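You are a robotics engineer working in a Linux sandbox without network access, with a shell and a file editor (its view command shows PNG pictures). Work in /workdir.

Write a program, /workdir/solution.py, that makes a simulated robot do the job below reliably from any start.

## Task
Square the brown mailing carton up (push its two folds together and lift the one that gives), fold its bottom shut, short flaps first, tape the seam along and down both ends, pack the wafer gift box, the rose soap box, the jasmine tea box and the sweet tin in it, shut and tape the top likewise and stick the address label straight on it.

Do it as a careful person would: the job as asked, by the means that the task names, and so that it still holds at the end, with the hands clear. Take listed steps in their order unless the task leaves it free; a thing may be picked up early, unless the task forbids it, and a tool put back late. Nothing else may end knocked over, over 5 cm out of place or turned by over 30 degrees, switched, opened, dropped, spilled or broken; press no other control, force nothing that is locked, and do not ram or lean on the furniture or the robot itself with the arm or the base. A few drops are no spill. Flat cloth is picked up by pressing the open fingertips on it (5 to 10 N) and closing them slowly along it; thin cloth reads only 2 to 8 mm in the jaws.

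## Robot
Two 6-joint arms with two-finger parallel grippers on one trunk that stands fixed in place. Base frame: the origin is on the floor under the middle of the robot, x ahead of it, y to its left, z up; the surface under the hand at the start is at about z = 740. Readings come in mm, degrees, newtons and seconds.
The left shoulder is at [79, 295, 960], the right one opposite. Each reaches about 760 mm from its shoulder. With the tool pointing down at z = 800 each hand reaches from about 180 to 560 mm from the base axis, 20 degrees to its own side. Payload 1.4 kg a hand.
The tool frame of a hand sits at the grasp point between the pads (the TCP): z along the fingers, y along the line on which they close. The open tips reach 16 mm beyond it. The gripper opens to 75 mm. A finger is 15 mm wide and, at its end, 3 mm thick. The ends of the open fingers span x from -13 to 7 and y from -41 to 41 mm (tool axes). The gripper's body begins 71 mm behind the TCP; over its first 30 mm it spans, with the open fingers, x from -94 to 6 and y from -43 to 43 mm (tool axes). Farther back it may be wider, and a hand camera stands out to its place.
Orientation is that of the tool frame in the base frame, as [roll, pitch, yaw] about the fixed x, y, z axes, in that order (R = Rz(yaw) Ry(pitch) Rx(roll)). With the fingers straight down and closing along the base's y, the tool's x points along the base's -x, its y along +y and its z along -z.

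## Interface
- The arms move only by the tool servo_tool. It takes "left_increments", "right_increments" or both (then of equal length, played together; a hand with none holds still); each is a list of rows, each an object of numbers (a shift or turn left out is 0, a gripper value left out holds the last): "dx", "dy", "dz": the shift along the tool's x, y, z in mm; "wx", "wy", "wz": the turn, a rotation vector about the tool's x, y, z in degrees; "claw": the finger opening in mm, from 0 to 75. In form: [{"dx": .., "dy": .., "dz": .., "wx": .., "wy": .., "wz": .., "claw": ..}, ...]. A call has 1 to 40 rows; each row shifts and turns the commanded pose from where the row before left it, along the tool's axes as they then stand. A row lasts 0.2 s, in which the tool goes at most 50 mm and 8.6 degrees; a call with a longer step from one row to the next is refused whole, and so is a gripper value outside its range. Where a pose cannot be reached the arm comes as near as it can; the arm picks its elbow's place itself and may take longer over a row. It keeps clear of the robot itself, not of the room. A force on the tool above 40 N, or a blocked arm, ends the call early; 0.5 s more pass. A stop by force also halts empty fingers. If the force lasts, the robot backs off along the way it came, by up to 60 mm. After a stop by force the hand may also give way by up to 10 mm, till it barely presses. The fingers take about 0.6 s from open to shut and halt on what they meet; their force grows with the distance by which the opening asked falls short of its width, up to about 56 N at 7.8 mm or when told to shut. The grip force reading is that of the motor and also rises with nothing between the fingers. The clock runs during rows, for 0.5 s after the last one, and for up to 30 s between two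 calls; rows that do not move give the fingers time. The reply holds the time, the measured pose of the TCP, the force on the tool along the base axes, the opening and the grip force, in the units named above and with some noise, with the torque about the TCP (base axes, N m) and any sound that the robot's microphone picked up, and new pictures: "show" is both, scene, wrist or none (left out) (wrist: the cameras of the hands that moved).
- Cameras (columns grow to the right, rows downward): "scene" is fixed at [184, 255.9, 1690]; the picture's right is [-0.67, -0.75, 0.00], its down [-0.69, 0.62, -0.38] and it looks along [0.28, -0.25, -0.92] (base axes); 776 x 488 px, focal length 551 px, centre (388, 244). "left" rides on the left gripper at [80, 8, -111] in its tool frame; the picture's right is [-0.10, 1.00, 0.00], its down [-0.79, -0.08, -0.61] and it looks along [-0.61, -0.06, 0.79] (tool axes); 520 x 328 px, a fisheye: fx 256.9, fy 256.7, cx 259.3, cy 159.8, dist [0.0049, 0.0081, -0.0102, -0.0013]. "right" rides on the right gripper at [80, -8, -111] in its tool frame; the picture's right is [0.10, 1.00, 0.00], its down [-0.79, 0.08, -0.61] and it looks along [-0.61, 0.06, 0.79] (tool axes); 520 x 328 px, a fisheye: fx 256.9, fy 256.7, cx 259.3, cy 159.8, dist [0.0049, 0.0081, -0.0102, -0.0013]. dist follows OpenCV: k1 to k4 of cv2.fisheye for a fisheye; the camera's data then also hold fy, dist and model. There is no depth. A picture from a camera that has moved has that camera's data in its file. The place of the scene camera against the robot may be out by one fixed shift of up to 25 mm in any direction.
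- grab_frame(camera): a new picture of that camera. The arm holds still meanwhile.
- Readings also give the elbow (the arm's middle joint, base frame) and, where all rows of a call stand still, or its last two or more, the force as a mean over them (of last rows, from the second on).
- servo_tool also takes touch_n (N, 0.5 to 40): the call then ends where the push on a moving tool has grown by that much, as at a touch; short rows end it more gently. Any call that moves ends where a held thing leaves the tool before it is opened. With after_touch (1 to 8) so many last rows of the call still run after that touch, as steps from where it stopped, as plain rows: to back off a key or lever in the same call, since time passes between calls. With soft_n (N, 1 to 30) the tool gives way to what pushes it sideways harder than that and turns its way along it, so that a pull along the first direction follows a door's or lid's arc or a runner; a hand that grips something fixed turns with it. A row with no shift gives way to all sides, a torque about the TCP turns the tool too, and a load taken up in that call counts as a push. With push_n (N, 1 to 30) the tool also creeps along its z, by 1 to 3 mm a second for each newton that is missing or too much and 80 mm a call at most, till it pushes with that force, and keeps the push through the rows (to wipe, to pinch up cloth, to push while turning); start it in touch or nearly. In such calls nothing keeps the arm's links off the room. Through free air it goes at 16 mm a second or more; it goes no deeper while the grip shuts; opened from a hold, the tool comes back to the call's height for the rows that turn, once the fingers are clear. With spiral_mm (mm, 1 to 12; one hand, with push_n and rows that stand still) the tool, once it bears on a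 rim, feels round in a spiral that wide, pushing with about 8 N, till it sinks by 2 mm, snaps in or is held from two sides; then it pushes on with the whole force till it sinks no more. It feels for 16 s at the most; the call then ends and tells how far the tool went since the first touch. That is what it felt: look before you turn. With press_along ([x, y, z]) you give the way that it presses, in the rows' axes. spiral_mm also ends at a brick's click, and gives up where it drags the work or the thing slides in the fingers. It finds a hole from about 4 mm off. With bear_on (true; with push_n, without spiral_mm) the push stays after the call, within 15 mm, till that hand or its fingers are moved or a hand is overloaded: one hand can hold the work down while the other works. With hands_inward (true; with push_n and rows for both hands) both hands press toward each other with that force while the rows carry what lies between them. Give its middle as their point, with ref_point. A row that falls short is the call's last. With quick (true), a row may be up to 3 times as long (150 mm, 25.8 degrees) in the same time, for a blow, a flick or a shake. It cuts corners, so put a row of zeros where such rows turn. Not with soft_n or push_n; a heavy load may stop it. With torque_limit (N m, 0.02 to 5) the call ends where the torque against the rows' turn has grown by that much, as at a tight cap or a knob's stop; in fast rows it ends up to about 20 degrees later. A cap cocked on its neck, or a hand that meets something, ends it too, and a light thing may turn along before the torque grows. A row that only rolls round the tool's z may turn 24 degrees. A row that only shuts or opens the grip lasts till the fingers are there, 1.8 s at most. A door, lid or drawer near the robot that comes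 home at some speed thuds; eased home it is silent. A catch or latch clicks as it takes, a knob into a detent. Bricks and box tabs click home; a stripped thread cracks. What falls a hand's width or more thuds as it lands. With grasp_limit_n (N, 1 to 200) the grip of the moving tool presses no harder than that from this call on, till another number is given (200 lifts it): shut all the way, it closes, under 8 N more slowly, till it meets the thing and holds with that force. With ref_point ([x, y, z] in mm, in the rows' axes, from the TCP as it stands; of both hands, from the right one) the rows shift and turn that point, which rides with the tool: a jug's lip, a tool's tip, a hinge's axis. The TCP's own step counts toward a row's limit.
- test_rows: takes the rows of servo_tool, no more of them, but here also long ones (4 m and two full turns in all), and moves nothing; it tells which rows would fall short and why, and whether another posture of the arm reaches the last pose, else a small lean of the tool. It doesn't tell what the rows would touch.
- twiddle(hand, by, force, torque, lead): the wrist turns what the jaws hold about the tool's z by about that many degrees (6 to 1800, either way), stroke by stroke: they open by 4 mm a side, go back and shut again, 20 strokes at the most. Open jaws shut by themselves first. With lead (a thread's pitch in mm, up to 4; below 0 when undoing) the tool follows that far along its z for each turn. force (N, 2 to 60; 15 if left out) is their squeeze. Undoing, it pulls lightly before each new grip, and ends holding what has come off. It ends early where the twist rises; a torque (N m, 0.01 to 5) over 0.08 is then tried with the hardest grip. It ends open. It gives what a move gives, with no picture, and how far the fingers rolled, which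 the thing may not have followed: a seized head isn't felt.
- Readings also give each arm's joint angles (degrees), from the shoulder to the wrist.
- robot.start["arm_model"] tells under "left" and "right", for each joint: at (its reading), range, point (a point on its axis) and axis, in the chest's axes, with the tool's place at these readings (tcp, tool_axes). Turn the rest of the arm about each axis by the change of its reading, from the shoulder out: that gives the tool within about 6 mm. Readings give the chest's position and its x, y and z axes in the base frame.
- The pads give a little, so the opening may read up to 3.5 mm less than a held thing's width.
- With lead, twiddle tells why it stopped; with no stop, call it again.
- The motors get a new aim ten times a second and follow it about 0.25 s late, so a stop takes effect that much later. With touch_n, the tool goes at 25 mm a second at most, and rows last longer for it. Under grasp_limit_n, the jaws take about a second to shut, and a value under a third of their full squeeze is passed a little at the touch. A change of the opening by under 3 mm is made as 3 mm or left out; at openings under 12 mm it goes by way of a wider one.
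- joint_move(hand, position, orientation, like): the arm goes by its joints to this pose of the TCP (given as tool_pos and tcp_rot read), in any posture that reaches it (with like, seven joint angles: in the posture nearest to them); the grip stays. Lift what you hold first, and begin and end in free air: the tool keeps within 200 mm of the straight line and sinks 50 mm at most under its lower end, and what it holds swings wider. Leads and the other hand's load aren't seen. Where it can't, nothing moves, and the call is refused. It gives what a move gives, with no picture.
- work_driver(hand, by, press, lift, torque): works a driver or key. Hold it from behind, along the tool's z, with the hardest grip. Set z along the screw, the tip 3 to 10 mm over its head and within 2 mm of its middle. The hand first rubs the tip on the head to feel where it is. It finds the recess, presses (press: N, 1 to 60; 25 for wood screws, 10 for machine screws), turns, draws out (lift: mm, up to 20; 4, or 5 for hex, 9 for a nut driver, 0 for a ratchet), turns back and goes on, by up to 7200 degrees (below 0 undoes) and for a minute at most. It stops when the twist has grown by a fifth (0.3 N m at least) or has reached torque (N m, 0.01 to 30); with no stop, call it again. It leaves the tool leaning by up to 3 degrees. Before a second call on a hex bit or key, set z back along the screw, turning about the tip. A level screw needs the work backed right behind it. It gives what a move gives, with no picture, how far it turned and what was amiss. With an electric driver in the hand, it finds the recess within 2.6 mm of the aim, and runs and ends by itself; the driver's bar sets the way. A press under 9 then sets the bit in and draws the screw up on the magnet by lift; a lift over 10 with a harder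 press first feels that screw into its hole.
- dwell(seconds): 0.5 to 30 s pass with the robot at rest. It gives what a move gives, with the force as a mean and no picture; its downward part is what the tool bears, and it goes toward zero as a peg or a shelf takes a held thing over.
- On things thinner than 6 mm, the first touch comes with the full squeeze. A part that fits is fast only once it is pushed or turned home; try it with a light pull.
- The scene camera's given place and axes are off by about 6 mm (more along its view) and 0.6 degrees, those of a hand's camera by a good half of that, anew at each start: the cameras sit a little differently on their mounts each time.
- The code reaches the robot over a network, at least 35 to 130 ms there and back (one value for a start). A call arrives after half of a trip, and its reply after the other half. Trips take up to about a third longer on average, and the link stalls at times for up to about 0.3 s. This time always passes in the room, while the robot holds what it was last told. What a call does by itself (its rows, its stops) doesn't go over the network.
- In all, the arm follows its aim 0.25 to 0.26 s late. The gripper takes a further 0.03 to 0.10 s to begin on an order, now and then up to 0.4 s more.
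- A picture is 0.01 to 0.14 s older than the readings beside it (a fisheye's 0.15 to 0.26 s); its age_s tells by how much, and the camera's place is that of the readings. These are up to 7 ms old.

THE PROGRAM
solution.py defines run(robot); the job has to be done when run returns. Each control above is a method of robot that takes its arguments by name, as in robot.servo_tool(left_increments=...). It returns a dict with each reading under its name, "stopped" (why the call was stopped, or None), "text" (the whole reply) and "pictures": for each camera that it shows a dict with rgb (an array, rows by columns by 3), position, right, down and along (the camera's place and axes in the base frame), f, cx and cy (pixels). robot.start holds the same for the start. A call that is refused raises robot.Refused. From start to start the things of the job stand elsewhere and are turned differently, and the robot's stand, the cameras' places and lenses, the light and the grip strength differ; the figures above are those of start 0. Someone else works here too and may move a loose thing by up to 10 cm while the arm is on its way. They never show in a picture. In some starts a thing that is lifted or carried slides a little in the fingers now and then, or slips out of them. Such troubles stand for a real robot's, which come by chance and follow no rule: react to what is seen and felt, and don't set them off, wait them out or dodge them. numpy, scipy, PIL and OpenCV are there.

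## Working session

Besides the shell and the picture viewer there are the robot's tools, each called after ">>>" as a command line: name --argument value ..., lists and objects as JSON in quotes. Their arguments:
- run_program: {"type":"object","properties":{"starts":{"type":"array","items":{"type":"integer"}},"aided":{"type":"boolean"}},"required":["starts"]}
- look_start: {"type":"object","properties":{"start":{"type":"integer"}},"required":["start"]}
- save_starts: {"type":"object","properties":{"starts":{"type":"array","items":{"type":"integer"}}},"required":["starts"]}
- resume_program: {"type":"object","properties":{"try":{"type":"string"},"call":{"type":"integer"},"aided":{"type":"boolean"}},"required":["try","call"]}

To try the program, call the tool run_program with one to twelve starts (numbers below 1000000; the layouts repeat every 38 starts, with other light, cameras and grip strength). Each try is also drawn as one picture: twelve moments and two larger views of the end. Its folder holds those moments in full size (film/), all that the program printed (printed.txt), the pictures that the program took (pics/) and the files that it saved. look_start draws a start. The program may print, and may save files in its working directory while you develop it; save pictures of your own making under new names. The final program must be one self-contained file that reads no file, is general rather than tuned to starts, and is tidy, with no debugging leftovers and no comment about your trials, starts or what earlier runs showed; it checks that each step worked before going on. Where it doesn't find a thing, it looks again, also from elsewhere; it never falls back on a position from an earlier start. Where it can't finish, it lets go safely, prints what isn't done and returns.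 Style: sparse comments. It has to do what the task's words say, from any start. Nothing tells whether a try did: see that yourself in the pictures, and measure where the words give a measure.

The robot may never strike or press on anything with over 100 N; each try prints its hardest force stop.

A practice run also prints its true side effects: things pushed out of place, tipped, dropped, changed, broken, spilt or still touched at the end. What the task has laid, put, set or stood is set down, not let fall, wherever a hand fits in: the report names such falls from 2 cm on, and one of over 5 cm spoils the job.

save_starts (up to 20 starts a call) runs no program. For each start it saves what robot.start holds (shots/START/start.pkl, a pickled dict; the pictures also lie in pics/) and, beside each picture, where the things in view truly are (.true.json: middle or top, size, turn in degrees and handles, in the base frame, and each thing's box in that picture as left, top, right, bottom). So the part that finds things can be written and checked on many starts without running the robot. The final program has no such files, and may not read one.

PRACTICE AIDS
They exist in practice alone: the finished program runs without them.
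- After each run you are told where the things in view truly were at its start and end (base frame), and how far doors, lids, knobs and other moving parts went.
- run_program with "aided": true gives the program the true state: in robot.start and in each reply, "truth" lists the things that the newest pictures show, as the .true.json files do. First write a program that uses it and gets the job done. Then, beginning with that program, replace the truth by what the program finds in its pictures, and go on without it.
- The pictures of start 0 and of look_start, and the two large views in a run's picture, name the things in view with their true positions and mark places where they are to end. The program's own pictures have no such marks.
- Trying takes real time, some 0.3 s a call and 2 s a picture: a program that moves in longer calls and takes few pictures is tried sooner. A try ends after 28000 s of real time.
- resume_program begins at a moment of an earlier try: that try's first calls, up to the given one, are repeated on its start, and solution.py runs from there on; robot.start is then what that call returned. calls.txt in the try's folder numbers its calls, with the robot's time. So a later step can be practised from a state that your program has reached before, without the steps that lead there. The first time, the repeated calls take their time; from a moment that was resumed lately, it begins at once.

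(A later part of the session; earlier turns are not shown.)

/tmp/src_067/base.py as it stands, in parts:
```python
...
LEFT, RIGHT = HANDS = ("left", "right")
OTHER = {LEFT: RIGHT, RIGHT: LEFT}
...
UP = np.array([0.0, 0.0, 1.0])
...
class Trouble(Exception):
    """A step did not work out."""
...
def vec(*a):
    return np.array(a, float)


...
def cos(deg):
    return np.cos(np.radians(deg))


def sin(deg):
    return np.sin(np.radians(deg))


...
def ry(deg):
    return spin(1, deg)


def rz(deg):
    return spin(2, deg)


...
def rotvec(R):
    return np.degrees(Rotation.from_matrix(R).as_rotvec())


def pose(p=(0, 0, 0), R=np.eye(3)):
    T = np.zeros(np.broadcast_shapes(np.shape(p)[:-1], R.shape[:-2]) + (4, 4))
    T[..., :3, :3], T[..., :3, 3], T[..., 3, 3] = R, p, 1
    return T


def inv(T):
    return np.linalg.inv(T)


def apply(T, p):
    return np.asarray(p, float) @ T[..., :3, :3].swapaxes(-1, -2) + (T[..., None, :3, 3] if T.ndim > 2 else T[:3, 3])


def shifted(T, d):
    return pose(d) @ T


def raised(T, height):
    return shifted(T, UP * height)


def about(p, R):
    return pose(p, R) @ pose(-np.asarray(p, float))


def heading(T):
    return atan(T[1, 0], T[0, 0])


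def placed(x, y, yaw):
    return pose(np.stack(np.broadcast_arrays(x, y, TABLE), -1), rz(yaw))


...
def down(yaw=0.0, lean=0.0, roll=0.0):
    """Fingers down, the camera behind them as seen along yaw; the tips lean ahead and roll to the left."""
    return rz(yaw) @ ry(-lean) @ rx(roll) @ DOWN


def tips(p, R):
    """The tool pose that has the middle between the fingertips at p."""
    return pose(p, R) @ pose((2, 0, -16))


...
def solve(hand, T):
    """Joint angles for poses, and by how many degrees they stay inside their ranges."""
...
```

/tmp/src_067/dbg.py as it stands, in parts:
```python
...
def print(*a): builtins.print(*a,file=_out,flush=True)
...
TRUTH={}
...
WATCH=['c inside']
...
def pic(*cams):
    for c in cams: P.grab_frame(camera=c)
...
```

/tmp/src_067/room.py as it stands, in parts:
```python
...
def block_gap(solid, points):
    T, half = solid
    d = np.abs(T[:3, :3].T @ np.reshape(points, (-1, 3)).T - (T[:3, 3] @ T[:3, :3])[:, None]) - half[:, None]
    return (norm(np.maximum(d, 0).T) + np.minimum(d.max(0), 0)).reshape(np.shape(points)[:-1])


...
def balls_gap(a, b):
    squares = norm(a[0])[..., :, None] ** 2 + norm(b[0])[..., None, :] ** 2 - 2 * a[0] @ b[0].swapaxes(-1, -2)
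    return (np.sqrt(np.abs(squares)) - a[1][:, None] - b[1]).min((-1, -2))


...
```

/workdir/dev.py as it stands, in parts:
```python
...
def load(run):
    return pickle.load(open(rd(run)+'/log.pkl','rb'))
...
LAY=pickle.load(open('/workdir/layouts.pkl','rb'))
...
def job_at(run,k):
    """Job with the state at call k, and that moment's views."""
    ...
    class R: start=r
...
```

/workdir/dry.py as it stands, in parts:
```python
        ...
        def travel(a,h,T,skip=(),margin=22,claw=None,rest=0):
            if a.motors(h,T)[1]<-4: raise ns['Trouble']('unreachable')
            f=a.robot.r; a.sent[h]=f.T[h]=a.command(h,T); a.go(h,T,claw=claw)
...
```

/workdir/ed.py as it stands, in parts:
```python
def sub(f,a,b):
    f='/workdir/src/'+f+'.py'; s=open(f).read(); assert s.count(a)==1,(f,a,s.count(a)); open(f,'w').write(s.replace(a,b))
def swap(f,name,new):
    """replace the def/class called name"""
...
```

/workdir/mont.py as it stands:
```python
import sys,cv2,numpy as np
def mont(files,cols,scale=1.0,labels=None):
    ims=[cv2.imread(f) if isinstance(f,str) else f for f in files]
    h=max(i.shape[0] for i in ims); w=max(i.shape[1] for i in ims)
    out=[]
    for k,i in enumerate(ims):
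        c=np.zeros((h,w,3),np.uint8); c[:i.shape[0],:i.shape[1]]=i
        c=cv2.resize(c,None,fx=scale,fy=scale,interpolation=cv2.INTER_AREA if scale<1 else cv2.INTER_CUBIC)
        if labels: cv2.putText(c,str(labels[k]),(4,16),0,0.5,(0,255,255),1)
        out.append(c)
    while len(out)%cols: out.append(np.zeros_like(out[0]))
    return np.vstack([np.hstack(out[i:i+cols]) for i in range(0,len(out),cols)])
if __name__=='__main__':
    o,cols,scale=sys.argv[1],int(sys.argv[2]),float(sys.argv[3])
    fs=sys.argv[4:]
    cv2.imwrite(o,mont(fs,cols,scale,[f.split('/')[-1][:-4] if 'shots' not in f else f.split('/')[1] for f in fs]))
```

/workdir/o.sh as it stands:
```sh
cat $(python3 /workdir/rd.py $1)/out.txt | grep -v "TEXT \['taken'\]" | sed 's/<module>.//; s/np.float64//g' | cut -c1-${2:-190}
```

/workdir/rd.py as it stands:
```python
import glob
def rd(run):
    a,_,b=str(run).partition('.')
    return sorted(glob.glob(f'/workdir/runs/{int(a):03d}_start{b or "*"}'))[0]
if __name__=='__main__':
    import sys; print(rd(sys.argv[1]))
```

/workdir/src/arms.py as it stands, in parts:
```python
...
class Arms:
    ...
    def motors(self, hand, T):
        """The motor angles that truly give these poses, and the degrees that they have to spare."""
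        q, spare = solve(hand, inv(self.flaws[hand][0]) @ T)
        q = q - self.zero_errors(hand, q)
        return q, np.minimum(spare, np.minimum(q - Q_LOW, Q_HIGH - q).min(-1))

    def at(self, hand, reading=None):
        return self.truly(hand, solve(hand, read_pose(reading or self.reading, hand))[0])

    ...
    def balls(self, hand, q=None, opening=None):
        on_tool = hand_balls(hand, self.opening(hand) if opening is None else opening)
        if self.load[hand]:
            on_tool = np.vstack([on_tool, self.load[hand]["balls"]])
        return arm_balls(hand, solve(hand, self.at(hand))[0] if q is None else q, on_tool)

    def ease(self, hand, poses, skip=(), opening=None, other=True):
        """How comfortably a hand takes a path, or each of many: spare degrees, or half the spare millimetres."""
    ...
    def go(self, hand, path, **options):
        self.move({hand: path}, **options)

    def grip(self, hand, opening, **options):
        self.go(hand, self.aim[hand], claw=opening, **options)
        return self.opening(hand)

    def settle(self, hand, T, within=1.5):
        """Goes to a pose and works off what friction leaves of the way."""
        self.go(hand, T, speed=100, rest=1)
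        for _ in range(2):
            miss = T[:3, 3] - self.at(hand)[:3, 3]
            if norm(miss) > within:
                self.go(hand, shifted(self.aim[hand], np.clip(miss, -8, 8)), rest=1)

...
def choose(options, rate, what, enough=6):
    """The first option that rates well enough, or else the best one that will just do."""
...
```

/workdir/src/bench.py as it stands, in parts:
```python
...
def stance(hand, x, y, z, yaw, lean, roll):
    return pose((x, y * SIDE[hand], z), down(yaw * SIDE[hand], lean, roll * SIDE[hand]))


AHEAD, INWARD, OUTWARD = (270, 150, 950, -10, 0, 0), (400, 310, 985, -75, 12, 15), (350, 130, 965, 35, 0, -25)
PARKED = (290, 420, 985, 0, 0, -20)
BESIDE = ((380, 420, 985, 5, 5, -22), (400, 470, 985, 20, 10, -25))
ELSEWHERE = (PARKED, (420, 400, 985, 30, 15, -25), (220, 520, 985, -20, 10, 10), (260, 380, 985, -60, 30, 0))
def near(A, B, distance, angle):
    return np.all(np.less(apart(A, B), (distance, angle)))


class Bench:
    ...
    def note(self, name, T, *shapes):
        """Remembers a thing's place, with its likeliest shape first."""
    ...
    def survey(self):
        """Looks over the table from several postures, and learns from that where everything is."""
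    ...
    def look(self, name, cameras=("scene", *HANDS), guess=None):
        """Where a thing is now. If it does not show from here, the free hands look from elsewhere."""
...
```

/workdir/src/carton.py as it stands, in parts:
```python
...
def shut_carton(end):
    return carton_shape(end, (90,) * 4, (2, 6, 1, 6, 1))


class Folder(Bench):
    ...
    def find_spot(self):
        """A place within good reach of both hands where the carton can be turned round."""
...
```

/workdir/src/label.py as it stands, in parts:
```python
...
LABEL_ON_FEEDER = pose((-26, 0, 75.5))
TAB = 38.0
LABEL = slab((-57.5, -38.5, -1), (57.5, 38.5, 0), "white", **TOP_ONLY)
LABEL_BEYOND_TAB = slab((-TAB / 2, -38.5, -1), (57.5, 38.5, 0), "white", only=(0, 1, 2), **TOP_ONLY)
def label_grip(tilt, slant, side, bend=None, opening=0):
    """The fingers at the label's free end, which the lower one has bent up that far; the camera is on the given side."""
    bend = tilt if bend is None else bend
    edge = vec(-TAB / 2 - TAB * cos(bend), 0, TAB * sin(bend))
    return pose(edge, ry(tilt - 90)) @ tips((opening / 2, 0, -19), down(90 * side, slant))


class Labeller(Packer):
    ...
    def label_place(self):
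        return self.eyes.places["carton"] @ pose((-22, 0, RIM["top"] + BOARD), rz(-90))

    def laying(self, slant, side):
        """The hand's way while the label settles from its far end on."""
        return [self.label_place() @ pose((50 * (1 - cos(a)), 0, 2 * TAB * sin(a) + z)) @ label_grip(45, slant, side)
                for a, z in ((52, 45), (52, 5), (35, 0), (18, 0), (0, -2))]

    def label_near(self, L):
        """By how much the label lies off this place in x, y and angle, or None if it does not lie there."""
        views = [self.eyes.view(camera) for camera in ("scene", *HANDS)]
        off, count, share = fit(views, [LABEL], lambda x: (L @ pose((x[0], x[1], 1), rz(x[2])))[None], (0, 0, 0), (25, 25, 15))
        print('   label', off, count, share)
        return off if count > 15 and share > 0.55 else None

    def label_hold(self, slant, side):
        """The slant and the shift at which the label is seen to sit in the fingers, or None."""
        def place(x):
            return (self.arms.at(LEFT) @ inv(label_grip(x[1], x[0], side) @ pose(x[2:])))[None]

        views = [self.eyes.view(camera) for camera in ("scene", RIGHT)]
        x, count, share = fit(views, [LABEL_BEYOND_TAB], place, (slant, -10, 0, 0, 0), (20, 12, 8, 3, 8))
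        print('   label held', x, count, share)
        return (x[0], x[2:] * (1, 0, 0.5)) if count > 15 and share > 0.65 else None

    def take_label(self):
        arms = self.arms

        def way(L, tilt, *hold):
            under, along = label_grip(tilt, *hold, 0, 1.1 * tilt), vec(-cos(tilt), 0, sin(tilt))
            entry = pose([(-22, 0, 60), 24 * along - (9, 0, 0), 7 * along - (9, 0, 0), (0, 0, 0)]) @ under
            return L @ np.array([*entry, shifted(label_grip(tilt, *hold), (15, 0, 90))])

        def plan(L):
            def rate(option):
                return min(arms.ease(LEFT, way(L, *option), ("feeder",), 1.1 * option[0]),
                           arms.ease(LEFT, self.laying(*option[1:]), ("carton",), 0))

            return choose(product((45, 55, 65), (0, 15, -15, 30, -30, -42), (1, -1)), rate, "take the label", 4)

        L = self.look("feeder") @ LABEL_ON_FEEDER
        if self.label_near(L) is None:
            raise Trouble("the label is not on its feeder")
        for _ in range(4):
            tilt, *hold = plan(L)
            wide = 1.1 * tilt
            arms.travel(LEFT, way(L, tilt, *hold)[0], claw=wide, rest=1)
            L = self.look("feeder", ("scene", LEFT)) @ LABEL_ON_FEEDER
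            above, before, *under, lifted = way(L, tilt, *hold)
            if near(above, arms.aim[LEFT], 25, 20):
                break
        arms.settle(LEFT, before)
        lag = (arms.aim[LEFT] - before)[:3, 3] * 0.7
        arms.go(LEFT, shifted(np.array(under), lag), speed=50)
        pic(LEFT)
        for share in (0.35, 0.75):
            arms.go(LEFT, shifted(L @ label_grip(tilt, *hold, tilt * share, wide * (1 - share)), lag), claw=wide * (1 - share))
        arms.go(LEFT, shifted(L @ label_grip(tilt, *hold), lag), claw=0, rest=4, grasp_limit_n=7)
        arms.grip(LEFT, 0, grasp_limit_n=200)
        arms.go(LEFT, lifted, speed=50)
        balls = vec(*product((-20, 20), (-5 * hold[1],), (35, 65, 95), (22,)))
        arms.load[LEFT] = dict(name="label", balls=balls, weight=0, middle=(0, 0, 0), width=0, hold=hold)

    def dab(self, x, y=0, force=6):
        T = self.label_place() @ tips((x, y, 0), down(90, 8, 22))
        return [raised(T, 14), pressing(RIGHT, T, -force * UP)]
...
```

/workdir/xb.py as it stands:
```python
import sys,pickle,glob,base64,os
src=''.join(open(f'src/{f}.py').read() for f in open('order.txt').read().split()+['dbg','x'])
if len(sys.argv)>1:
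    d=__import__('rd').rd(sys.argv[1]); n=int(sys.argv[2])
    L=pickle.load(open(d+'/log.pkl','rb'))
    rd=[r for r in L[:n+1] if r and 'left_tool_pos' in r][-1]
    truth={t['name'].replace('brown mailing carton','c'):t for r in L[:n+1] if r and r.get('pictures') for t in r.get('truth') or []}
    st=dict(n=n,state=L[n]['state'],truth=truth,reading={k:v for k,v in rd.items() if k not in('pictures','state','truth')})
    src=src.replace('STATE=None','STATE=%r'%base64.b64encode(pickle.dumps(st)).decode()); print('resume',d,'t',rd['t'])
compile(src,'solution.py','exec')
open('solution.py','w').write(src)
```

```bash
cd /workdir && export OMP_NUM_THREADS=1 && cat > /tmp/e.py <<'E'
from dev import *
for P in (PARKED,AHEAD,INWARD,OUTWARD,*BESIDE,*ELSEWHERE[1:],(290,420,975,0,0,-20),(290,420,985,0,5,-20),(300,420,980,0,5,-20),(300,420,985,0,8,-20)):
    q,s=solve(RIGHT,stance(RIGHT,*P)); print(P,q,s)
j,V=job_at('68.34',10)
for h in HANDS: print(j.arms.flaws[h][0][:3,3],rotvec(j.arms.flaws[h][0][:3,:3]),j.arms.flaws[h][1], j.arms.motors(h,stance(h,*PARKED)))
import glob
for d in sorted(glob.glob('runs/06[3-8]_start*')):
    try:
        r='%d.%s'%(int(d[5:8]),d.split('start')[1]); L=load(r)
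        if L[0] is None: continue
        j,V=job_at(r,8)
        print(r,*[ (np.int_(j.arms.flaws[h][1]).tolist(), round(float(j.arms.motors(h,stance(h,*PARKED))[1]),1)) for h in HANDS])
    except Exception as e: print(d,e)
E
python3 - < /tmp/e.py
```

```text
(290, 420, 985, 0, 0, -20) [-32.8  15.   89.   87.1  73.3 -34.5] -0.14186984458345364
(270, 150, 950, -10, 0, 0) [ 31.9   6.1 105.   68.9  90.   21.9] 18.09263802802093
(400, 310, 985, -75, 12, 15) [  2.    1.3 103.   57.8  83.3 -70.4] 29.23190735544138
(350, 130, 965, 35, 0, -25) [ 17.    0.9 111.7  47.2  74.9  54.7] 39.775051819704885
(380, 420, 985, 5, 5, -22) [-28.2  28.5  69.8  86.3  67.9 -25. ] 0.7289051451579098
(400, 470, 985, 20, 10, -25) [-36.1  31.4  65.6  80.8  63.3 -17.8] 6.202160567173124
(420, 400, 985, 30, 15, -25) [-26.4  16.   88.   59.4  66.    3.8] 27.55940438759788
(220, 520, 985, -20, 10, 10) [-48.8  -8.6 111.2  64.4  84.4 -67.3] 22.61224825316873
(260, 380, 985, -60, 30, 0) [-33.8 -12.2 114.4  80.   60.1 -94.4] 6.979808333353162
(290, 420, 975, 0, 0, -20) [-32.8  15.   91.3  84.9  73.3 -34.5] 2.115716036202514
(290, 420, 985, 0, 5, -20) [-34.2  11.4  92.6  83.6  70.8 -36.4] 3.3944095557538816
(300, 420, 980, 0, 5, -20) [-33.2  13.2  91.6  82.5  70.7 -35.3] 4.472032775303916
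(300, 420, 985, 0, 8, -20) [-34.   11.   92.7  81.4  69.1 -36.4] 5.56301179057823
[32.2  6.5 -8.3] [ 0.3 -0.8 -0. ] [-0.1 -0.1 -0.5  3.8  1.7 -0.9] (array([ 34.5,  12.1,  92.5,  84.3, 104.6,  36.9]), np.float64(-1.0091676132225729))
[ 25.6  -7.  -25.7] [-0.2 -0.8  0. ] [ 0.3 -0.7 -2.7  5.2  0.7 -0. ] (array([-33.6,  13.6,  89.5,  87. ,  72.9, -34.9]), np.float64(-5.0123945029156545))
63.10 ([0, 0, 0, 4, 0, -1], -1.0) ([0, 0, 0, 1, 0, -1], -0.1)
63.11 ([0, 0, 0, 0, 0, -1], 0.4) ([0, 0, -2, 0, 0, 0], -3.6)
63.13 ([0, 0, 1, 4, 0, -3], 0.6) ([0, 0, -1, 3, 1, 1], -2.3)
63.2 ([0, 0, 0, 2, 0, 3], -0.9) ([0, 0, -1, 1, 0, 0], -1.1)
63.27 ([0, 0, 0, -2, 0, 0], -1.9) ([0, 0, 0, 4, 0, -2], -1.6)
63.4 ([0, 0, 0, 1, 1, 0], -0.3) ([0, 0, 0, 0, -2, -2], -0.5)
63.8 ([0, 0, 0, 0, 0, 0], 0.5) ([0, 0, -1, 0, 0, 2], -2.1)
63.9 ([0, 1, 0, -1, -2, 3], -0.3) ([0, 0, 0, 3, 0, 1], -0.1)
64.14 ([0, 0, 0, 0, 1, 0], 1.6) ([0, 0, 0, 1, 0, 1], -0.7)
64.15 ([0, 0, 0, 0, 2, 0], 0.4) ([0, 0, 0, 3, -2, 2], -0.4)
64.16 ([0, 0, -1, -1, 1, 0], -3.1) ([0, 0, -2, 1, 0, 4], -2.8)
64.2 ([0, 0, 0, 2, 0, 3], -1.0) ([0, 0, -1, 1, 0, 0], -1.0)
64.27 ([0, 0, 0, -2, 0, 0], -1.8) ([0, 0, 0, 4, 0, -2], -1.8)
64.4 ([0, 0, 0, 1, 1, 0], 0.1) ([0, 0, 0, 0, -2, -3], -0.7)
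64.7 ([0, 1, 0, -2, 0, 0], -1.5) ([0, -1, -1, 1, 1, 0], -1.5)
64.8 ([0, 0, 0, 0, 0, 0], -0.3) ([0, 0, -1, 0, 0, 2], -2.1)
66.37 ([0, 0, 0, 0, 1, 0], 0.0) ([0, 0, 0, 3, 1, 1], -1.1)
67.12 ([0, 0, 0, 0, 0, 0], -0.3) ([0, 0, 0, 0, 0, 0], -0.3)
68.12 ([0, 0, 0, -1, 2, 0], -1.6) ([0, 0, 0, 0, 1, 0], -1.1)
68.14 ([0, 0, 0, 1, 1, 0], 1.4) ([0, 0, 0, 1, 0, 1], -0.8)
68.16 ([0, 0, -1, -1, 1, 0], -3.1) ([0, 0, -2, 0, 0, 4], -2.7)
68.2 ([0, 0, 0, 1, 0, 3], -0.3) ([0, 0, -1, 1, 0, -1], -1.3)
68.20 ([0, 0, 0, 0, 0, 3], 0.3) ([0, 0, -1, 3, 0, 3], -2.0)
68.22 ([0, 0, 0, 2, 1, 3], 0.3) ([0, 0, 0, 2, 3, 6], -0.4)
68.25 ([0, 0, 0, 1, 0, -1], 0.4) ([0, 0, -1, -1, 0, 5], -2.6)
68.3 ([0, 0, 0, 0, 1, 1], 0.1) ([0, 0, -1, 2, 0, 0], -1.9)
68.33 ([0, 0, -1, 4, 2, 0], -0.4) ([0, 0, -1, 1, 2, -1], -2.1)
68.34 ([0, 0, 0, 3, 1, 0], -1.0) ([0, 0, -2, 5, 0, 0], -5.0)
68.7 ([0, 1, 0, -2, 0, 0], -1.5) ([0, -1, -1, 2, 1, 0], -1.9)
68.8 ([0, 0, 0, 1, 0, 0], -0.6) ([0, 0, -1, 0, 0, 3], -2.1)
```

```bash
cd /workdir && export OMP_NUM_THREADS=1 && rm -rf /tmp/src_069 && cp -r src /tmp/src_069 && cat ed.py && grep -h "would meet" runs/*/out.txt | sed 's/[0-9]\+/N/g' | sort | uniq -c | sort -rn | head -5 | cut -c1-330; for r in 68.2 68.22; do sh o.sh $r | grep -E "^===" | sed -n '/12 seal.*done/,$p' | head -5 | cut -c1-150; done
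```

```text
def sub(f,a,b):
    f='/workdir/src/'+f+'.py'; s=open(f).read(); assert s.count(a)==1,(f,a,s.count(a)); open(f,'w').write(s.replace(a,b))
def swap(f,name,new):
    """replace the def/class called name"""
    import re
    f='/workdir/src/'+f+'.py'; L=open(f).read().split('\n')
    I=[i for i,l in enumerate(L) if re.match(r' {0,4}(def|class) %s\b'%name,l)]; assert len(I)==1,(name,I); i=I[0]
    ind=len(L[i])-len(L[i].lstrip()); k=i+1
    while k<len(L) and (not L[k].strip() or len(L[k])-len(L[k].lstrip())>ind): k+=1
    while not L[k-1].strip(): k-=1
    L[i:k]=new.strip('\n').split('\n') if new else []; open(f,'w').write('\n'.join(L))
     15   TEXT ["right hand out of reach, approached as far as the arm can: row N (row N: the arm would meet the robot's body; short by N.N mm and N.N degrees)"]
     13   TEXT ["left hand out of reach, approached as far as the arm can: row N (row N: the arm would meet the robot's body; short by N.N mm and N.N degrees)"]
      2   TEXT ['right hand out of reach, approached as far as the arm can: row N (row N: the arm would meet the other arm; short by N.N mm and N.N degrees)']
      2   TEXT ['left hand out of reach, approached as far as the arm can: row N (row N: the arm would meet the other arm; short by N.N mm and N.N degrees)']
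      1 probe [N N N] (-N, N, N) -> N [N N N] spare N gap N ball N [N N N] left hand would fall short: row N, N, N, N (row N: the arm would meet the robot's body; short by N.N mm and N.N degrees; no clear posture reaches the last pose from 
=== 12 seal ['top'] done at call 583 (no readings)
=== TROUBLE in label: a pose was out of reach [take_label/settle] at call 597
=== 13 label [] round at call 603
=== TROUBLE in label: a pose was out of reach [take_label/settle] at call 610
=== 13 label [] round at call 616
=== 12 seal ['top'] done at call 597 (no readings)
=== TROUBLE in label: a pose was out of reach [take_label/settle] at call 611
=== 13 label [] round at call 617
=== TROUBLE in label: a pose was out of reach [take_label/settle] at call 624
=== 13 label [] round at call 630
```

```bash
cd /workdir && export OMP_NUM_THREADS=1 && cat > /tmp/e.py <<'E'
from dev import *
def lg(tilt, slant, side, across=0, bend=None, opening=0):
    bend = tilt if bend is None else bend
    edge = vec(-TAB / 2 - TAB * cos(bend), side*across, TAB * sin(bend))
    return pose(edge, ry(tilt - 90)) @ tips((opening / 2, 0, -19), down(90 * side, slant))
def way(L,tilt,slant,side,twist,dx=8):
    wide=min(75,1.25*tilt)
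    u=pose((dx,8*side,-10))@about((-57,34*side,0),rz(-side*twist))@lg(tilt,slant,side,34,0,wide)
    b=u@pose(-35*UP)
    return L@np.array([raised(b,50),b,u,lg(tilt,slant,side,34,.35*tilt,.65*wide),lg(tilt,slant,side,34),shifted(lg(tilt,slant,side,34),(15,0,90))]),wide
j,V=job_at('68.2',595); a=j.arms; print(j.eyes.places['carton'][:2,3],heading(j.eyes.places['carton']))
for s in (2,34,37):
    F=LAY[s]['feeder']; j.note('feeder',F); L=F@LABEL_ON_FEEDER; R=[]
    for o in product((40,50,60),(-45,-55,-65),(1,-1),(0,12,24)):
        W,w=way(L,*o)
        e1=a.ease(LEFT,W[:3],('feeder',),w); e2=a.ease(LEFT,W[3],('feeder',),.65*w); e3=a.ease(LEFT,W[4:],('feeder',),0)
        lay=[j.label_place() @ pose((50 * (1 - cos(x)), 0, 2 * TAB * sin(x) + z)) @ lg(45, o[1], o[2],34) for x, z in ((52, 45), (52, 5), (35, 0), (18, 0), (0, -2))]
        b=a.balls(LEFT,solve(LEFT,W[2])[0],w)
        fg=min((block_gap(x,b[0])-b[1]).min() for x in j.room.solids['feeder'][1:])
        R.append((min(e1,e2,e3),o,vec(e1,e2,e3),a.ease(LEFT,lay,('carton',),0),fg))
    print(s)
    for r in sorted(R,key=lambda r:-r[0])[:6]: print('  %.1f'%r[0],r[1],r[2],'lay %.1f'%r[3],'feeder %.0f'%r[4])
    for r in sorted([r for r in R if r[1][3]==0],key=lambda r:-r[0])[:4]: print('  .. %.1f'%r[0],r[1],r[2],'lay %.1f'%r[3],'feeder %.0f'%r[4])
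E
python3 - < /tmp/e.py
```

```text
[411.9 -51.5] 26.178764951272427
2
  1.8 (50, -55, -1, 0) [1.8 2.9 2.2] lay 5.6 feeder 10
  1.5 (60, -55, 1, 0) [1.6 3.8 1.5] lay -30.4 feeder 11
  1.5 (60, -55, 1, 12) [7.5 3.8 1.5] lay -30.4 feeder 7
  1.5 (60, -55, 1, 24) [7.3 3.8 1.5] lay -30.4 feeder 5
  0.5 (40, -65, 1, 0) [0.5 2.3 0.9] lay -55.8 feeder 7
  0.5 (40, -65, 1, 12) [0.5 2.3 0.9] lay -55.8 feeder 4
  .. 1.8 (50, -55, -1, 0) [1.8 2.9 2.2] lay 5.6 feeder 10
  .. 1.5 (60, -55, 1, 0) [1.6 3.8 1.5] lay -30.4 feeder 11
  .. 0.5 (40, -65, 1, 0) [0.5 2.3 0.9] lay -55.8 feeder 7
  .. 0.5 (50, -65, 1, 0) [0.5 4.5 2.6] lay -55.8 feeder 9
34
  -6.2 (60, -45, -1, 24) [-6.2 -4.7 -1.6] lay 13.3 feeder 8
  -7.8 (40, -45, -1, 12) [-6.8 -7.8 -6.8] lay 13.3 feeder 8
  -8.6 (50, -45, -1, 24) [-8.6 -7.6 -5.9] lay 13.3 feeder 7
  -11.9 (40, -45, -1, 24) [-11.9  -7.8  -6.8] lay 13.3 feeder 6
  -12.6 (40, -55, -1, 0) [-10.5 -12.6 -10.1] lay 5.6 feeder 8
  -13.0 (60, -45, 1, 12) [-12.9 -12.1 -13. ] lay -9.9 feeder 11
  .. -12.6 (40, -55, -1, 0) [-10.5 -12.6 -10.1] lay 5.6 feeder 8
  .. -14.0 (40, -45, -1, 0) [-14.   -7.8  -6.8] lay 13.3 feeder 8
  .. -14.0 (60, -45, -1, 0) [-14.   -4.7  -1.6] lay 13.3 feeder 11
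  .. -14.9 (50, -55, -1, 0) [ -8.3 -14.9  -8.7] lay 5.6 feeder 10
37
  -5.2 (60, -55, -1, 0) [-3.6 -4.1 -5.2] lay 5.6 feeder 11
  -7.1 (50, -65, -1, 0) [-6.2 -1.6 -7.1] lay -5.9 feeder 9
  -8.0 (60, -45, -1, 0) [-7.9 -7.  -8. ] lay 13.3 feeder 11
  -8.0 (60, -45, -1, 12) [ 0.4 -7.  -8. ] lay 13.3 feeder 11
  -8.0 (60, -45, -1, 24) [-4. -7. -8.] lay 13.3 feeder 8
  -8.3 (50, -55, -1, 0) [-5.7 -6.5 -8.3] lay 5.6 feeder 10
  .. -5.2 (60, -55, -1, 0) [-3.6 -4.1 -5.2] lay 5.6 feeder 11
  .. -7.1 (50, -65, -1, 0) [-6.2 -1.6 -7.1] lay -5.9 feeder 9
  .. -8.0 (60, -45, -1, 0) [-7.9 -7.  -8. ] lay 13.3 feeder 11
  .. -8.3 (50, -55, -1, 0) [-5.7 -6.5 -8.3] lay 5.6 feeder 10
```

```bash
cd /workdir && export OMP_NUM_THREADS=1 && cat >> dev.py <<'E'
def why(s,hand,poses,skip=(),opening=None):
    poses=np.reshape(poses,(-1,4,4)); q=solve(hand,poses)[0]; m,sp=s.motors(hand,poses); k=int(np.argmin(sp)); b=s.balls(hand,q,opening)
    G={n:np.min([block_gap(x,b[0])-b[1] for x in S],0) for n,S in s.room.solids.items() if not n.startswith(tuple(skip)) and S}
    r=s.balls(hand,m,opening); G['read']=np.min([block_gap(x,r[0])-r[1] for x in s.room.solids['robot']],0)+2
    N=sorted(G,key=lambda n:G[n].min())[:2]
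    return 'spare %.0f at %d %s;'%(sp[k],k,np.int_(m[k]))+''.join(' %s %.0f at %s;'%(n,G[n].min(),np.int_(np.unravel_index(G[n].argmin(),G[n].shape))) for n in N)+' other %.0f'%balls_gap(b,s.balls(OTHER[hand])).min()
E
cat > /tmp/e.py <<'E'
from dev import *
j,V=job_at('68.2',595); a=j.arms
# which entry orientations (tilt, slant, yaw) at which tab edge are comfortable
for s in (2,34,37):
    F=LAY[s]['feeder']; j.note('feeder',F); L=F@LABEL_ON_FEEDER; print('layout',s)
    for hand in HANDS:
        O=list(product((40,50,60),(-45,-30,-15,0,15,30,45),(1,-1),(-90,-60,-45,-30,0,30,45,60,90)))
        W=[]
        for t,sl,sd,yw in O:
            p=vec(-57.5,0,0) if yw==0 else vec(-50,-38.5*np.sign(yw),0) if abs(yw)>=60 else vec(-54,-35*np.sign(yw),0)
            u=pose(p,rz(yw)@ry(t-90))@tips((30,0,-19),down(90*sd,sl))
            W.append(L@np.array([u@pose(-30*UP),u]))
        e=a.ease(hand,np.array(W),('feeder',),60,other=False)
        for k in np.argsort(-e)[:4]: print(' entry',hand,O[k],'%.0f'%e[k],why(a,hand,W[k],('feeder',),60)[:110])
        O=list(product((45,55,65,75,85),(-55,-45,-30,-15,0,15,30,45),(1,-1)))
        W=[L@np.array([label_grip(*o),shifted(label_grip(*o),(15,0,90))]) for o in O]
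        e=a.ease(hand,np.array(W),('feeder',),0,other=False)
        for k in np.argsort(-e)[:3]: print('   grip',hand,O[k],'%.0f'%e[k],why(a,hand,W[k],('feeder',),0)[:110])
E
python3 - < /tmp/e.py
```

```text
layout 2
 entry left (60, -15, 1, -90) 26 spare 27 at 0 [ 15  17 126  58 114  18]; read 46 at [1 0]; robot 52 at [1 0]; other 525
 entry left (60, -15, -1, 60) 26 spare 27 at 0 [-37  19 122  58  64 -23]; read 49 at [ 1 17]; robot 51 at [ 1 17]; other 388
 entry left (60, -30, 1, -60) 25 spare 25 at 0 [ 25  26 121  60 119   4]; read 50 at [1 0]; robot 51 at [ 1 35]; other 535
 entry left (60, 0, -1, 90) 24 spare 28 at 0 [-33  11 128  57  66 -44]; read 44 at [1 2]; robot 49 at [1 2]; other 414
   grip left (85, 15, -1) 24 spare 24 at 1 [ -7 -19 129  61 103  75]; robot 56 at [ 1 35]; read 57 at [ 1 35]; other 479
   grip left (85, 0, -1) 23 spare 23 at 1 [-20 -15 126  62  87  62]; robot 56 at [ 0 21]; read 58 at [ 0 21]; other 454
   grip left (85, 0, 1) 22 spare 22 at 1 [  2 -19 129  63  89 -93]; read 51 at [ 0 10]; robot 52 at [ 0 10]; other 450
 entry right (40, -15, -1, 60) 19 spare 24 at 1 [ 63  44  99 -15  75  91]; robot 38 at [ 1 26]; read 42 at [ 1 35]; other -59
 entry right (50, -15, -1, 60) 19 spare 24 at 1 [63 47 88  3 75 91]; robot 38 at [ 1 35]; read 40 at [ 1 35]; other -66
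 entry right (50, 0, -1, 90) 18 spare 47 at 1 [64 50 77 14 72 68]; robot 36 at [ 1 35]; read 38 at [ 1 35]; other -59
 entry right (40, -30, -1, 60) 17 spare 28 at 1 [ 58  51  91 -11  56  88]; robot 35 at [ 1 35]; read 37 at [ 1 35]; other -48
   grip right (85, 45, 1) 19 spare 24 at 1 [ 66  46  58  31  75 -21]; robot 38 at [ 0 35]; read 40 at [ 0 35]; other -50
   grip right (75, 45, 1) 19 spare 37 at 1 [ 69  41  68  22  83 -25]; robot 37 at [0 8]; read 40 at [0 8]; other -54
   grip right (65, 45, 1) 10 spare 49 at 1 [ 72  38  76  13  92 -30]; robot 20 at [0 8]; read 23 at [0 8]; other -59
layout 34
 entry left (60, -15, -1, 30) 27 spare 30 at 0 [-40  19 122  55  62 -16]; read 51 at [ 0 17]; robot 53 at [ 0 17]; other 370
 entry left (60, 0, -1, 60) 25 spare 31 at 0 [-36  12 127  54  64 -36]; robot 50 at [ 1 26]; read 51 at [ 1 26]; other 401
 entry left (60, -15, -1, 45) 24 spare 24 at 0 [-35  22 118  61  65 -26]; robot 53 at [ 1 35]; read 55 at [ 1 35]; other 400
 entry left (50, 0, -1, 60) 24 spare 24 at 0 [-41  20 121  61  58 -45]; read 44 at [ 1 26]; robot 49 at [ 1 26]; other 365
   grip left (75, 0, -1) 25 spare 25 at 0 [-29 -13 149  33  78  34]; read 50 at [ 0 19]; robot 51 at [ 0 19]; other 445
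   grip left (85, 15, -1) 24 spare 24 at 0 [-10 -18 149  34  99  52]; robot 55 at [ 1 35]; read 56 at [ 1 35]; other 473
   grip left (85, 0, -1) 23 spare 23 at 1 [-18 -12 124  62  86  44]; robot 58 at [ 1 35]; read 60 at [ 1 35]; other 457
 entry right (40, -15, -1, 45) 19 spare 29 at 1 [ 60  46  96 -12  69  86]; robot 38 at [ 1 26]; read 41 at [ 1 35]; other -54
 entry right (50, 0, -1, 60) 19 spare 40 at 1 [63 48 83  9 77 76]; robot 38 at [ 1 35]; read 40 at [ 1 35]; other -56
 entry right (50, 0, -1, 45) 19 spare 26 at 1 [66 44 89  4 89 90]; read 37 at [ 1 26]; robot 38 at [ 0 17]; other -70
 entry right (40, -30, -1, 30) 19 spare 20 at 1 [ 58  47 100 -20  64  95]; robot 37 at [ 1 35]; read 40 at [ 1 35]; other -41
   grip right (65, 45, 1) 19 spare 47 at 1 [ 68  39  75  16  73 -46]; robot 39 at [0 8]; read 40 at [0 8]; other -58
   grip right (75, 45, 1) 19 spare 25 at 1 [ 65  46  59  31  66 -42]; robot 38 at [ 0 35]; read 40 at [ 0 35]; other -52
   grip right (65, 30, 1) 16 spare 16 at 1 [ 72  49  51  40  87 -45]; robot 35 at [0 8]; read 37 at [0 8]; other -51
layout 37
 entry left (60, -30, -1, 60) 13 spare 16 at 0 [-33  30 116  69  71 -29]; read 23 at [ 1 11]; robot 26 at [ 1 11]; other 411
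 entry left (50, -30, -1, 60) 12 spare 12 at 0 [-37  34 113  74  66 -39]; read 23 at [ 1 11]; robot 26 at [ 1 11]; other 384
 entry left (60, -15, -1, 60) 11 spare 26 at 0 [-39  15 128  59  67 -29]; read 20 at [ 1 17]; robot 22 at [ 1 17]; other 385
 entry left (60, -30, -1, 45) 11 spare 20 at 0 [-41  27 120  65  66 -23]; read 18 at [ 1 13]; robot 22 at [ 1 13]; other 367
   grip left (85, 0, -1) 17 spare 20 at 1 [-21 -23 132  65  87  56]; read 30 at [ 0 15]; robot 33 at [ 0 15]; other 454
   grip left (85, 15, -1) 16 spare 19 at 0 [ -8 -28 155  43 102  69]; read 29 at [ 0 15]; robot 31 at [ 0 15]; other 478
   grip left (85, 0, 1) 15 spare 18 at 1 [  6 -29 135  67  89 -94]; read 30 at [0 5]; robot 30 at [0 5]; other 450
 entry right (40, -30, -1, 60) 14 spare 29 at 1 [ 61  51  91 -10  55  86]; read 27 at [ 1 11]; robot 27 at [ 1 11]; other -61
 entry right (50, -30, -1, 60) 13 spare 30 at 1 [61 54 79  7 56 85]; robot 26 at [ 1 11]; read 27 at [ 1 11]; other -60
 entry right (40, -45, -1, 60) 13 spare 33 at 0 [55 57 80  1 36 78]; robot 26 at [ 1 35]; read 28 at [ 1 11]; other -53
 entry right (40, -45, -1, 45) 13 spare 18 at 1 [ 60  53  95 -24  51  97]; read 25 at [ 1 11]; robot 26 at [ 1 11]; other -50
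   grip right (85, 45, 1) 16 spare 25 at 1 [ 69  45  59  31  73 -22]; robot 33 at [0 8]; read 35 at [0 4]; other -50
   grip right (75, 45, 1) 10 spare 38 at 1 [ 72  41  69  22  82 -26]; robot 20 at [0 8]; read 24 at [0 8]; other -74
   grip right (65, 45, 1) 3 spare 51 at 1 [ 76  38  77  13  91 -31]; robot 6 at [ 0 10]; read 10 at [ 0 10]; other -55
```

```bash
cd /workdir && export OMP_NUM_THREADS=1 && cat > /tmp/e.py <<'E'
from ed import *
swap('label','label_grip','''
def label_grip(tilt, slant, side, twist=0, share=1):
    """The fingers at the free corner on that side, which the lower one has bent up by a share of the tilt."""
    bend, lean = tilt * share, 50 + (tilt - 50) * share
    corner = vec(-TAB / 2 - TAB * cos(bend), side * (38 - 12 * share), TAB * sin(bend))
    R = rz(side * twist * (share - 1)) @ ry(lean - 90)
    return pose(corner, R) @ tips((GAPE / 2 * (1 - share), 0, -19), down(90 * side, slant))
''')
sub('label','TAB = 38.0\n','TAB, GAPE = 38.0, 58.0\n')
swap('label','take_label','''
    def take_label(self):
        arms = self.arms

        def way(L, *style):
            under = raised(label_grip(*style, 0), -10)
            before, bending = under @ pose(-28 * UP), [label_grip(*style, share) for share in (0, 0.35, 0.7, 1)]
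            return L @ np.array([raised(before, 40), before, under, *bending, shifted(bending[-1], (15, 0, 90))])

        def plan(L):
            def rate(style):
                return min(arms.ease(LEFT, way(L, *style)[:5], ("feeder",), GAPE), arms.ease(LEFT, way(L, *style)[5:], ("feeder",), 15),
                           arms.ease(LEFT, self.laying(*style[1:3]), ("carton",), 0) + 5)

            styles = product((20, 35, 50), (55, 68, 80), (-15, -30, 0), (-1, 1))
            return choose([(tilt, slant, side, twist) for twist, tilt, slant, side in styles], rate, "take the label", 10)

        L = self.look("feeder") @ LABEL_ON_FEEDER
        if self.label_near(L) is None:
            raise Trouble("the label is not on its feeder")
        for _ in range(4):
            style = plan(L)
            arms.travel(LEFT, way(L, *style)[0], claw=GAPE, rest=1)
            L = self.look("feeder", ("scene", LEFT)) @ LABEL_ON_FEEDER
            above, before, *path, lifted = way(L, *style)
            if near(above, arms.aim[LEFT], 25, 20):
                break
        arms.settle(LEFT, before)
        path = shifted(np.array(path), (arms.aim[LEFT] - before)[:3, 3] * 0.7)
        arms.go(LEFT, path[:2], speed=50)
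        pic(LEFT)
        for T, share in zip(path[2:], (0.65, 0.3)):
            arms.go(LEFT, T, speed=50, turn=25, claw=GAPE * share)
            pic(LEFT)
        arms.go(LEFT, path[-1], claw=0, rest=4, grasp_limit_n=7)
        arms.grip(LEFT, 0, grasp_limit_n=200)
        pic(LEFT)
        arms.go(LEFT, lifted, speed=50)
        sheet = apply(inv(label_grip(0, *style[1:3])), list(product((-15, 15, 40), (-20, 20), [0])))
        arms.load[LEFT] = dict(name="label", balls=np.c_[sheet, np.full(6, 22)], weight=0, middle=(0, 0, 0), width=0, hold=style[1:3])
''')
sub('label','''(slant, -10, 0, 0, 0), (20, 12, 8, 3, 8))''','''(slant, -10, 0, 0, 0), (20, 12, 8, 8, 8))''')
sub('label','x[2:] * (1, 0, 0.5))','x[2:] * (1, 0.7, 0.5))')
sub('bench','PARKED = (290, 420, 985, 0, 0, -20)','PARKED = (300, 420, 980, 0, 5, -20)')
sub('bench','BESIDE = ((380, 420, 985, 5, 5, -22)','BESIDE = ((380, 420, 978, 5, 9, -22)')
E
python3 - < /tmp/e.py; cat > /tmp/e.py <<'E'
from dev import *
j,V=job_at('68.2',595); a=j.arms
def way(L, *style):
    under = raised(label_grip(*style, 0), -10)
    before, bending = under @ pose(-28 * UP), [label_grip(*style, share) for share in (0, 0.35, 0.7, 1)]
    return L @ np.array([raised(before, 40), before, under, *bending, shifted(bending[-1], (15, 0, 90))])
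print({(sl,sd):round(float(a.ease(LEFT,j.laying(sl,sd),('carton',),0))) for sl in(-30,-15,0,15) for sd in(1,-1)})
for s in range(38):
    F=LAY[s]['feeder']; j.note('feeder',F); L=F@LABEL_ON_FEEDER; R=[]
    for tw,t,sl,sd in product((20, 35, 50), (55, 68, 80), (-15, -30, 0), (-1, 1)):
        st=(t,sl,sd,tw); W=way(L,*st)
        R.append((min(a.ease(LEFT,W[:5],('feeder','carton'),GAPE),a.ease(LEFT,W[5:],('feeder','carton'),15)),st))
    f=[r for r in R if r[0]>=10 and r[1][2]==-1][:1]
    print(s,np.int_(F[:2,3]),int(heading(F)),*['%.0f %s'%r for r in f+[max(r for r in R if r[1][2]==sd) for sd in(-1,1)]])
E
python3 - < /tmp/e.py
```

```text
{(-30, 1): 20, (-30, -1): 16, (-15, 1): 24, (-15, -1): 20, (0, 1): 27, (0, -1): 18, (15, 1): 28, (15, -1): 10}
0 [402 352] 4 18 (55, -15, -1, 20) 24 (80, -15, -1, 50) 24 (80, -15, 1, 35)
1 [378 193] -14 16 (55, -15, -1, 20) 24 (80, -15, -1, 50) 24 (80, -15, 1, 50)
2 [305 269] 3 11 (80, -30, -1, 35) 11 (80, -30, -1, 35) 5 (80, -30, 1, 50)
3 [312 125] -29 -6 (80, -15, -1, 50) 24 (80, -30, 1, 20)
4 [361 327] 19 24 (55, -15, -1, 20) 24 (68, -15, -1, 35) 21 (80, -15, 1, 50)
5 [351 373] 9 11 (55, -15, -1, 20) 24 (80, -15, -1, 50) 24 (68, -30, 1, 20)
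6 [433 266] -6 24 (55, -15, -1, 20) 24 (80, 0, -1, 50) 24 (80, 0, 1, 35)
7 [398 178] -29 16 (55, -15, -1, 20) 24 (80, 0, -1, 50) 24 (80, 0, 1, 50)
8 [398 275] 8 24 (55, -15, -1, 20) 24 (80, 0, -1, 20) 24 (80, -15, 1, 50)
9 [447 182] 14 19 (55, -15, -1, 20) 24 (68, 0, -1, 20) 10 (80, -30, 1, 50)
10 [394 263] -38 10 (68, -30, -1, 20) 20 (80, -30, -1, 50) 24 (80, 0, 1, 35)
11 [373 286] 8 24 (55, -15, -1, 20) 24 (68, -15, -1, 35) 24 (80, -30, 1, 20)
12 [511 133] -27 24 (55, -15, -1, 20) 24 (80, 0, -1, 50) 24 (68, 0, 1, 20)
13 [328 253] 11 13 (55, -15, -1, 20) 21 (68, -15, -1, 35) 12 (80, -15, 1, 50)
14 [317 365] 18 14 (55, -15, -1, 20) 24 (68, -30, -1, 20) 13 (80, -30, 1, 50)
15 [416 363] 31 24 (55, -15, -1, 20) 24 (80, 0, -1, 20) 24 (80, -30, 1, 20)
16 [310 262] -2 9 (80, -30, -1, 50) 13 (80, -30, 1, 50)
17 [489 321] 21 22 (55, -15, -1, 20) 24 (80, 0, -1, 20) 24 (80, -30, 1, 20)
18 [468 239] -10 24 (55, -15, -1, 20) 24 (80, 0, -1, 50) 24 (80, 0, 1, 50)
19 [414 236] 8 24 (55, -15, -1, 20) 24 (80, 0, -1, 50) 24 (80, -30, 1, 20)
20 [435  63] -63 13 (55, -30, -1, 20) 13 (55, -30, -1, 50) 23 (68, 0, 1, 20)
21 [445 184] -40 17 (55, -15, -1, 20) 24 (80, -30, -1, 20) 24 (80, 0, 1, 20)
22 [304 294] 7 12 (68, -30, -1, 35) 14 (80, -30, -1, 35) 7 (80, -30, 1, 50)
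23 [411 185] -18 24 (55, -15, -1, 20) 24 (80, 0, -1, 50) 24 (80, 0, 1, 50)
24 [309 282] 2 12 (80, -30, -1, 35) 12 (80, -30, -1, 35) 13 (80, -30, 1, 50)
25 [466 145] 2 19 (55, -15, -1, 20) 24 (68, 0, -1, 20) 18 (80, -30, 1, 50)
26 [435 191] -24 24 (55, -15, -1, 20) 24 (80, 0, -1, 50) 24 (80, 0, 1, 50)
27 [368 263] -8 16 (55, -15, -1, 20) 24 (80, -15, -1, 50) 24 (80, -15, 1, 35)
28 [436 210] -29 18 (55, -15, -1, 20) 24 (80, -15, -1, 50) 24 (80, 0, 1, 50)
29 [440 212] -4 24 (55, -15, -1, 20) 24 (80, 0, -1, 20) 24 (80, 0, 1, 50)
30 [362 222] 6 24 (55, -15, -1, 20) 24 (68, -15, -1, 20) 24 (80, -30, 1, 35)
31 [330 349] 3 10 (55, -30, -1, 20) 24 (80, -30, -1, 35) 21 (80, -15, 1, 50)
32 [379 294] 4 23 (55, -15, -1, 20) 24 (80, -15, -1, 50) 24 (80, -15, 1, 50)
33 [502 221] -10 24 (55, -15, -1, 20) 24 (80, 0, -1, 35) 24 (80, 0, 1, 35)
34 [301 285] 23 11 (55, -15, -1, 20) 17 (80, -15, -1, 35) -6 (80, -30, 1, 50)
35 [403 254] -4 24 (55, -15, -1, 20) 24 (80, 0, -1, 35) 24 (80, -15, 1, 20)
36 [348 214] 5 18 (55, -15, -1, 20) 20 (68, -15, -1, 35) 23 (80, -30, 1, 50)
37 [268 282] 8 1 (80, -30, -1, 50) -9 (80, -30, 1, 50)
```

```bash
cd /workdir && export OMP_NUM_THREADS=1 && cat > /tmp/e.py <<'E'
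from ed import *
sub('label','product((20, 35, 50), (55, 68, 80), (-15, -30, 0), (-1, 1))','product((20, 35, 50, 65), (55, 68, 80), (-15, -30), (-1, 1))')
E
python3 - < /tmp/e.py; cat > src/x.py <<'E'
def main(j):
    WATCH.append('address label'); j.survey(); j.find_spot()
    j.note('carton',placed(*j.spot[:2,3],31),shut_carton('top'))
    j.take_label()
    pic(LEFT)
    slant,side=j.arms.load[LEFT]['hold']
    j.arms.travel(LEFT, j.laying(slant, side)[0], rest=3)
    print(j.label_hold(slant, side))
    print('label expected', (j.arms.at(LEFT)@inv(label_grip(-10,slant,side)))[:3,3],[ (n,t.get('centre',t.get('top')),t.get('yaw')) for n,t in TRUTH.items() if 'label' in n])
E
python3 xb.py && python3 dry.py 37 | tail -8
```

```text
   chose take the label 1.9 (80 -30 -1 50) (48, 0.4s)
(-30, (0, 0, 0))
label expected [396.9 -80.8 936. ] []
=== end at call 18
spot [410. -60.]
['#18 dry/travel l t 29.8 [352 -69 980] e [ 1 -1  4] F [ 0.1  0.5 -0.9] op 3']
```

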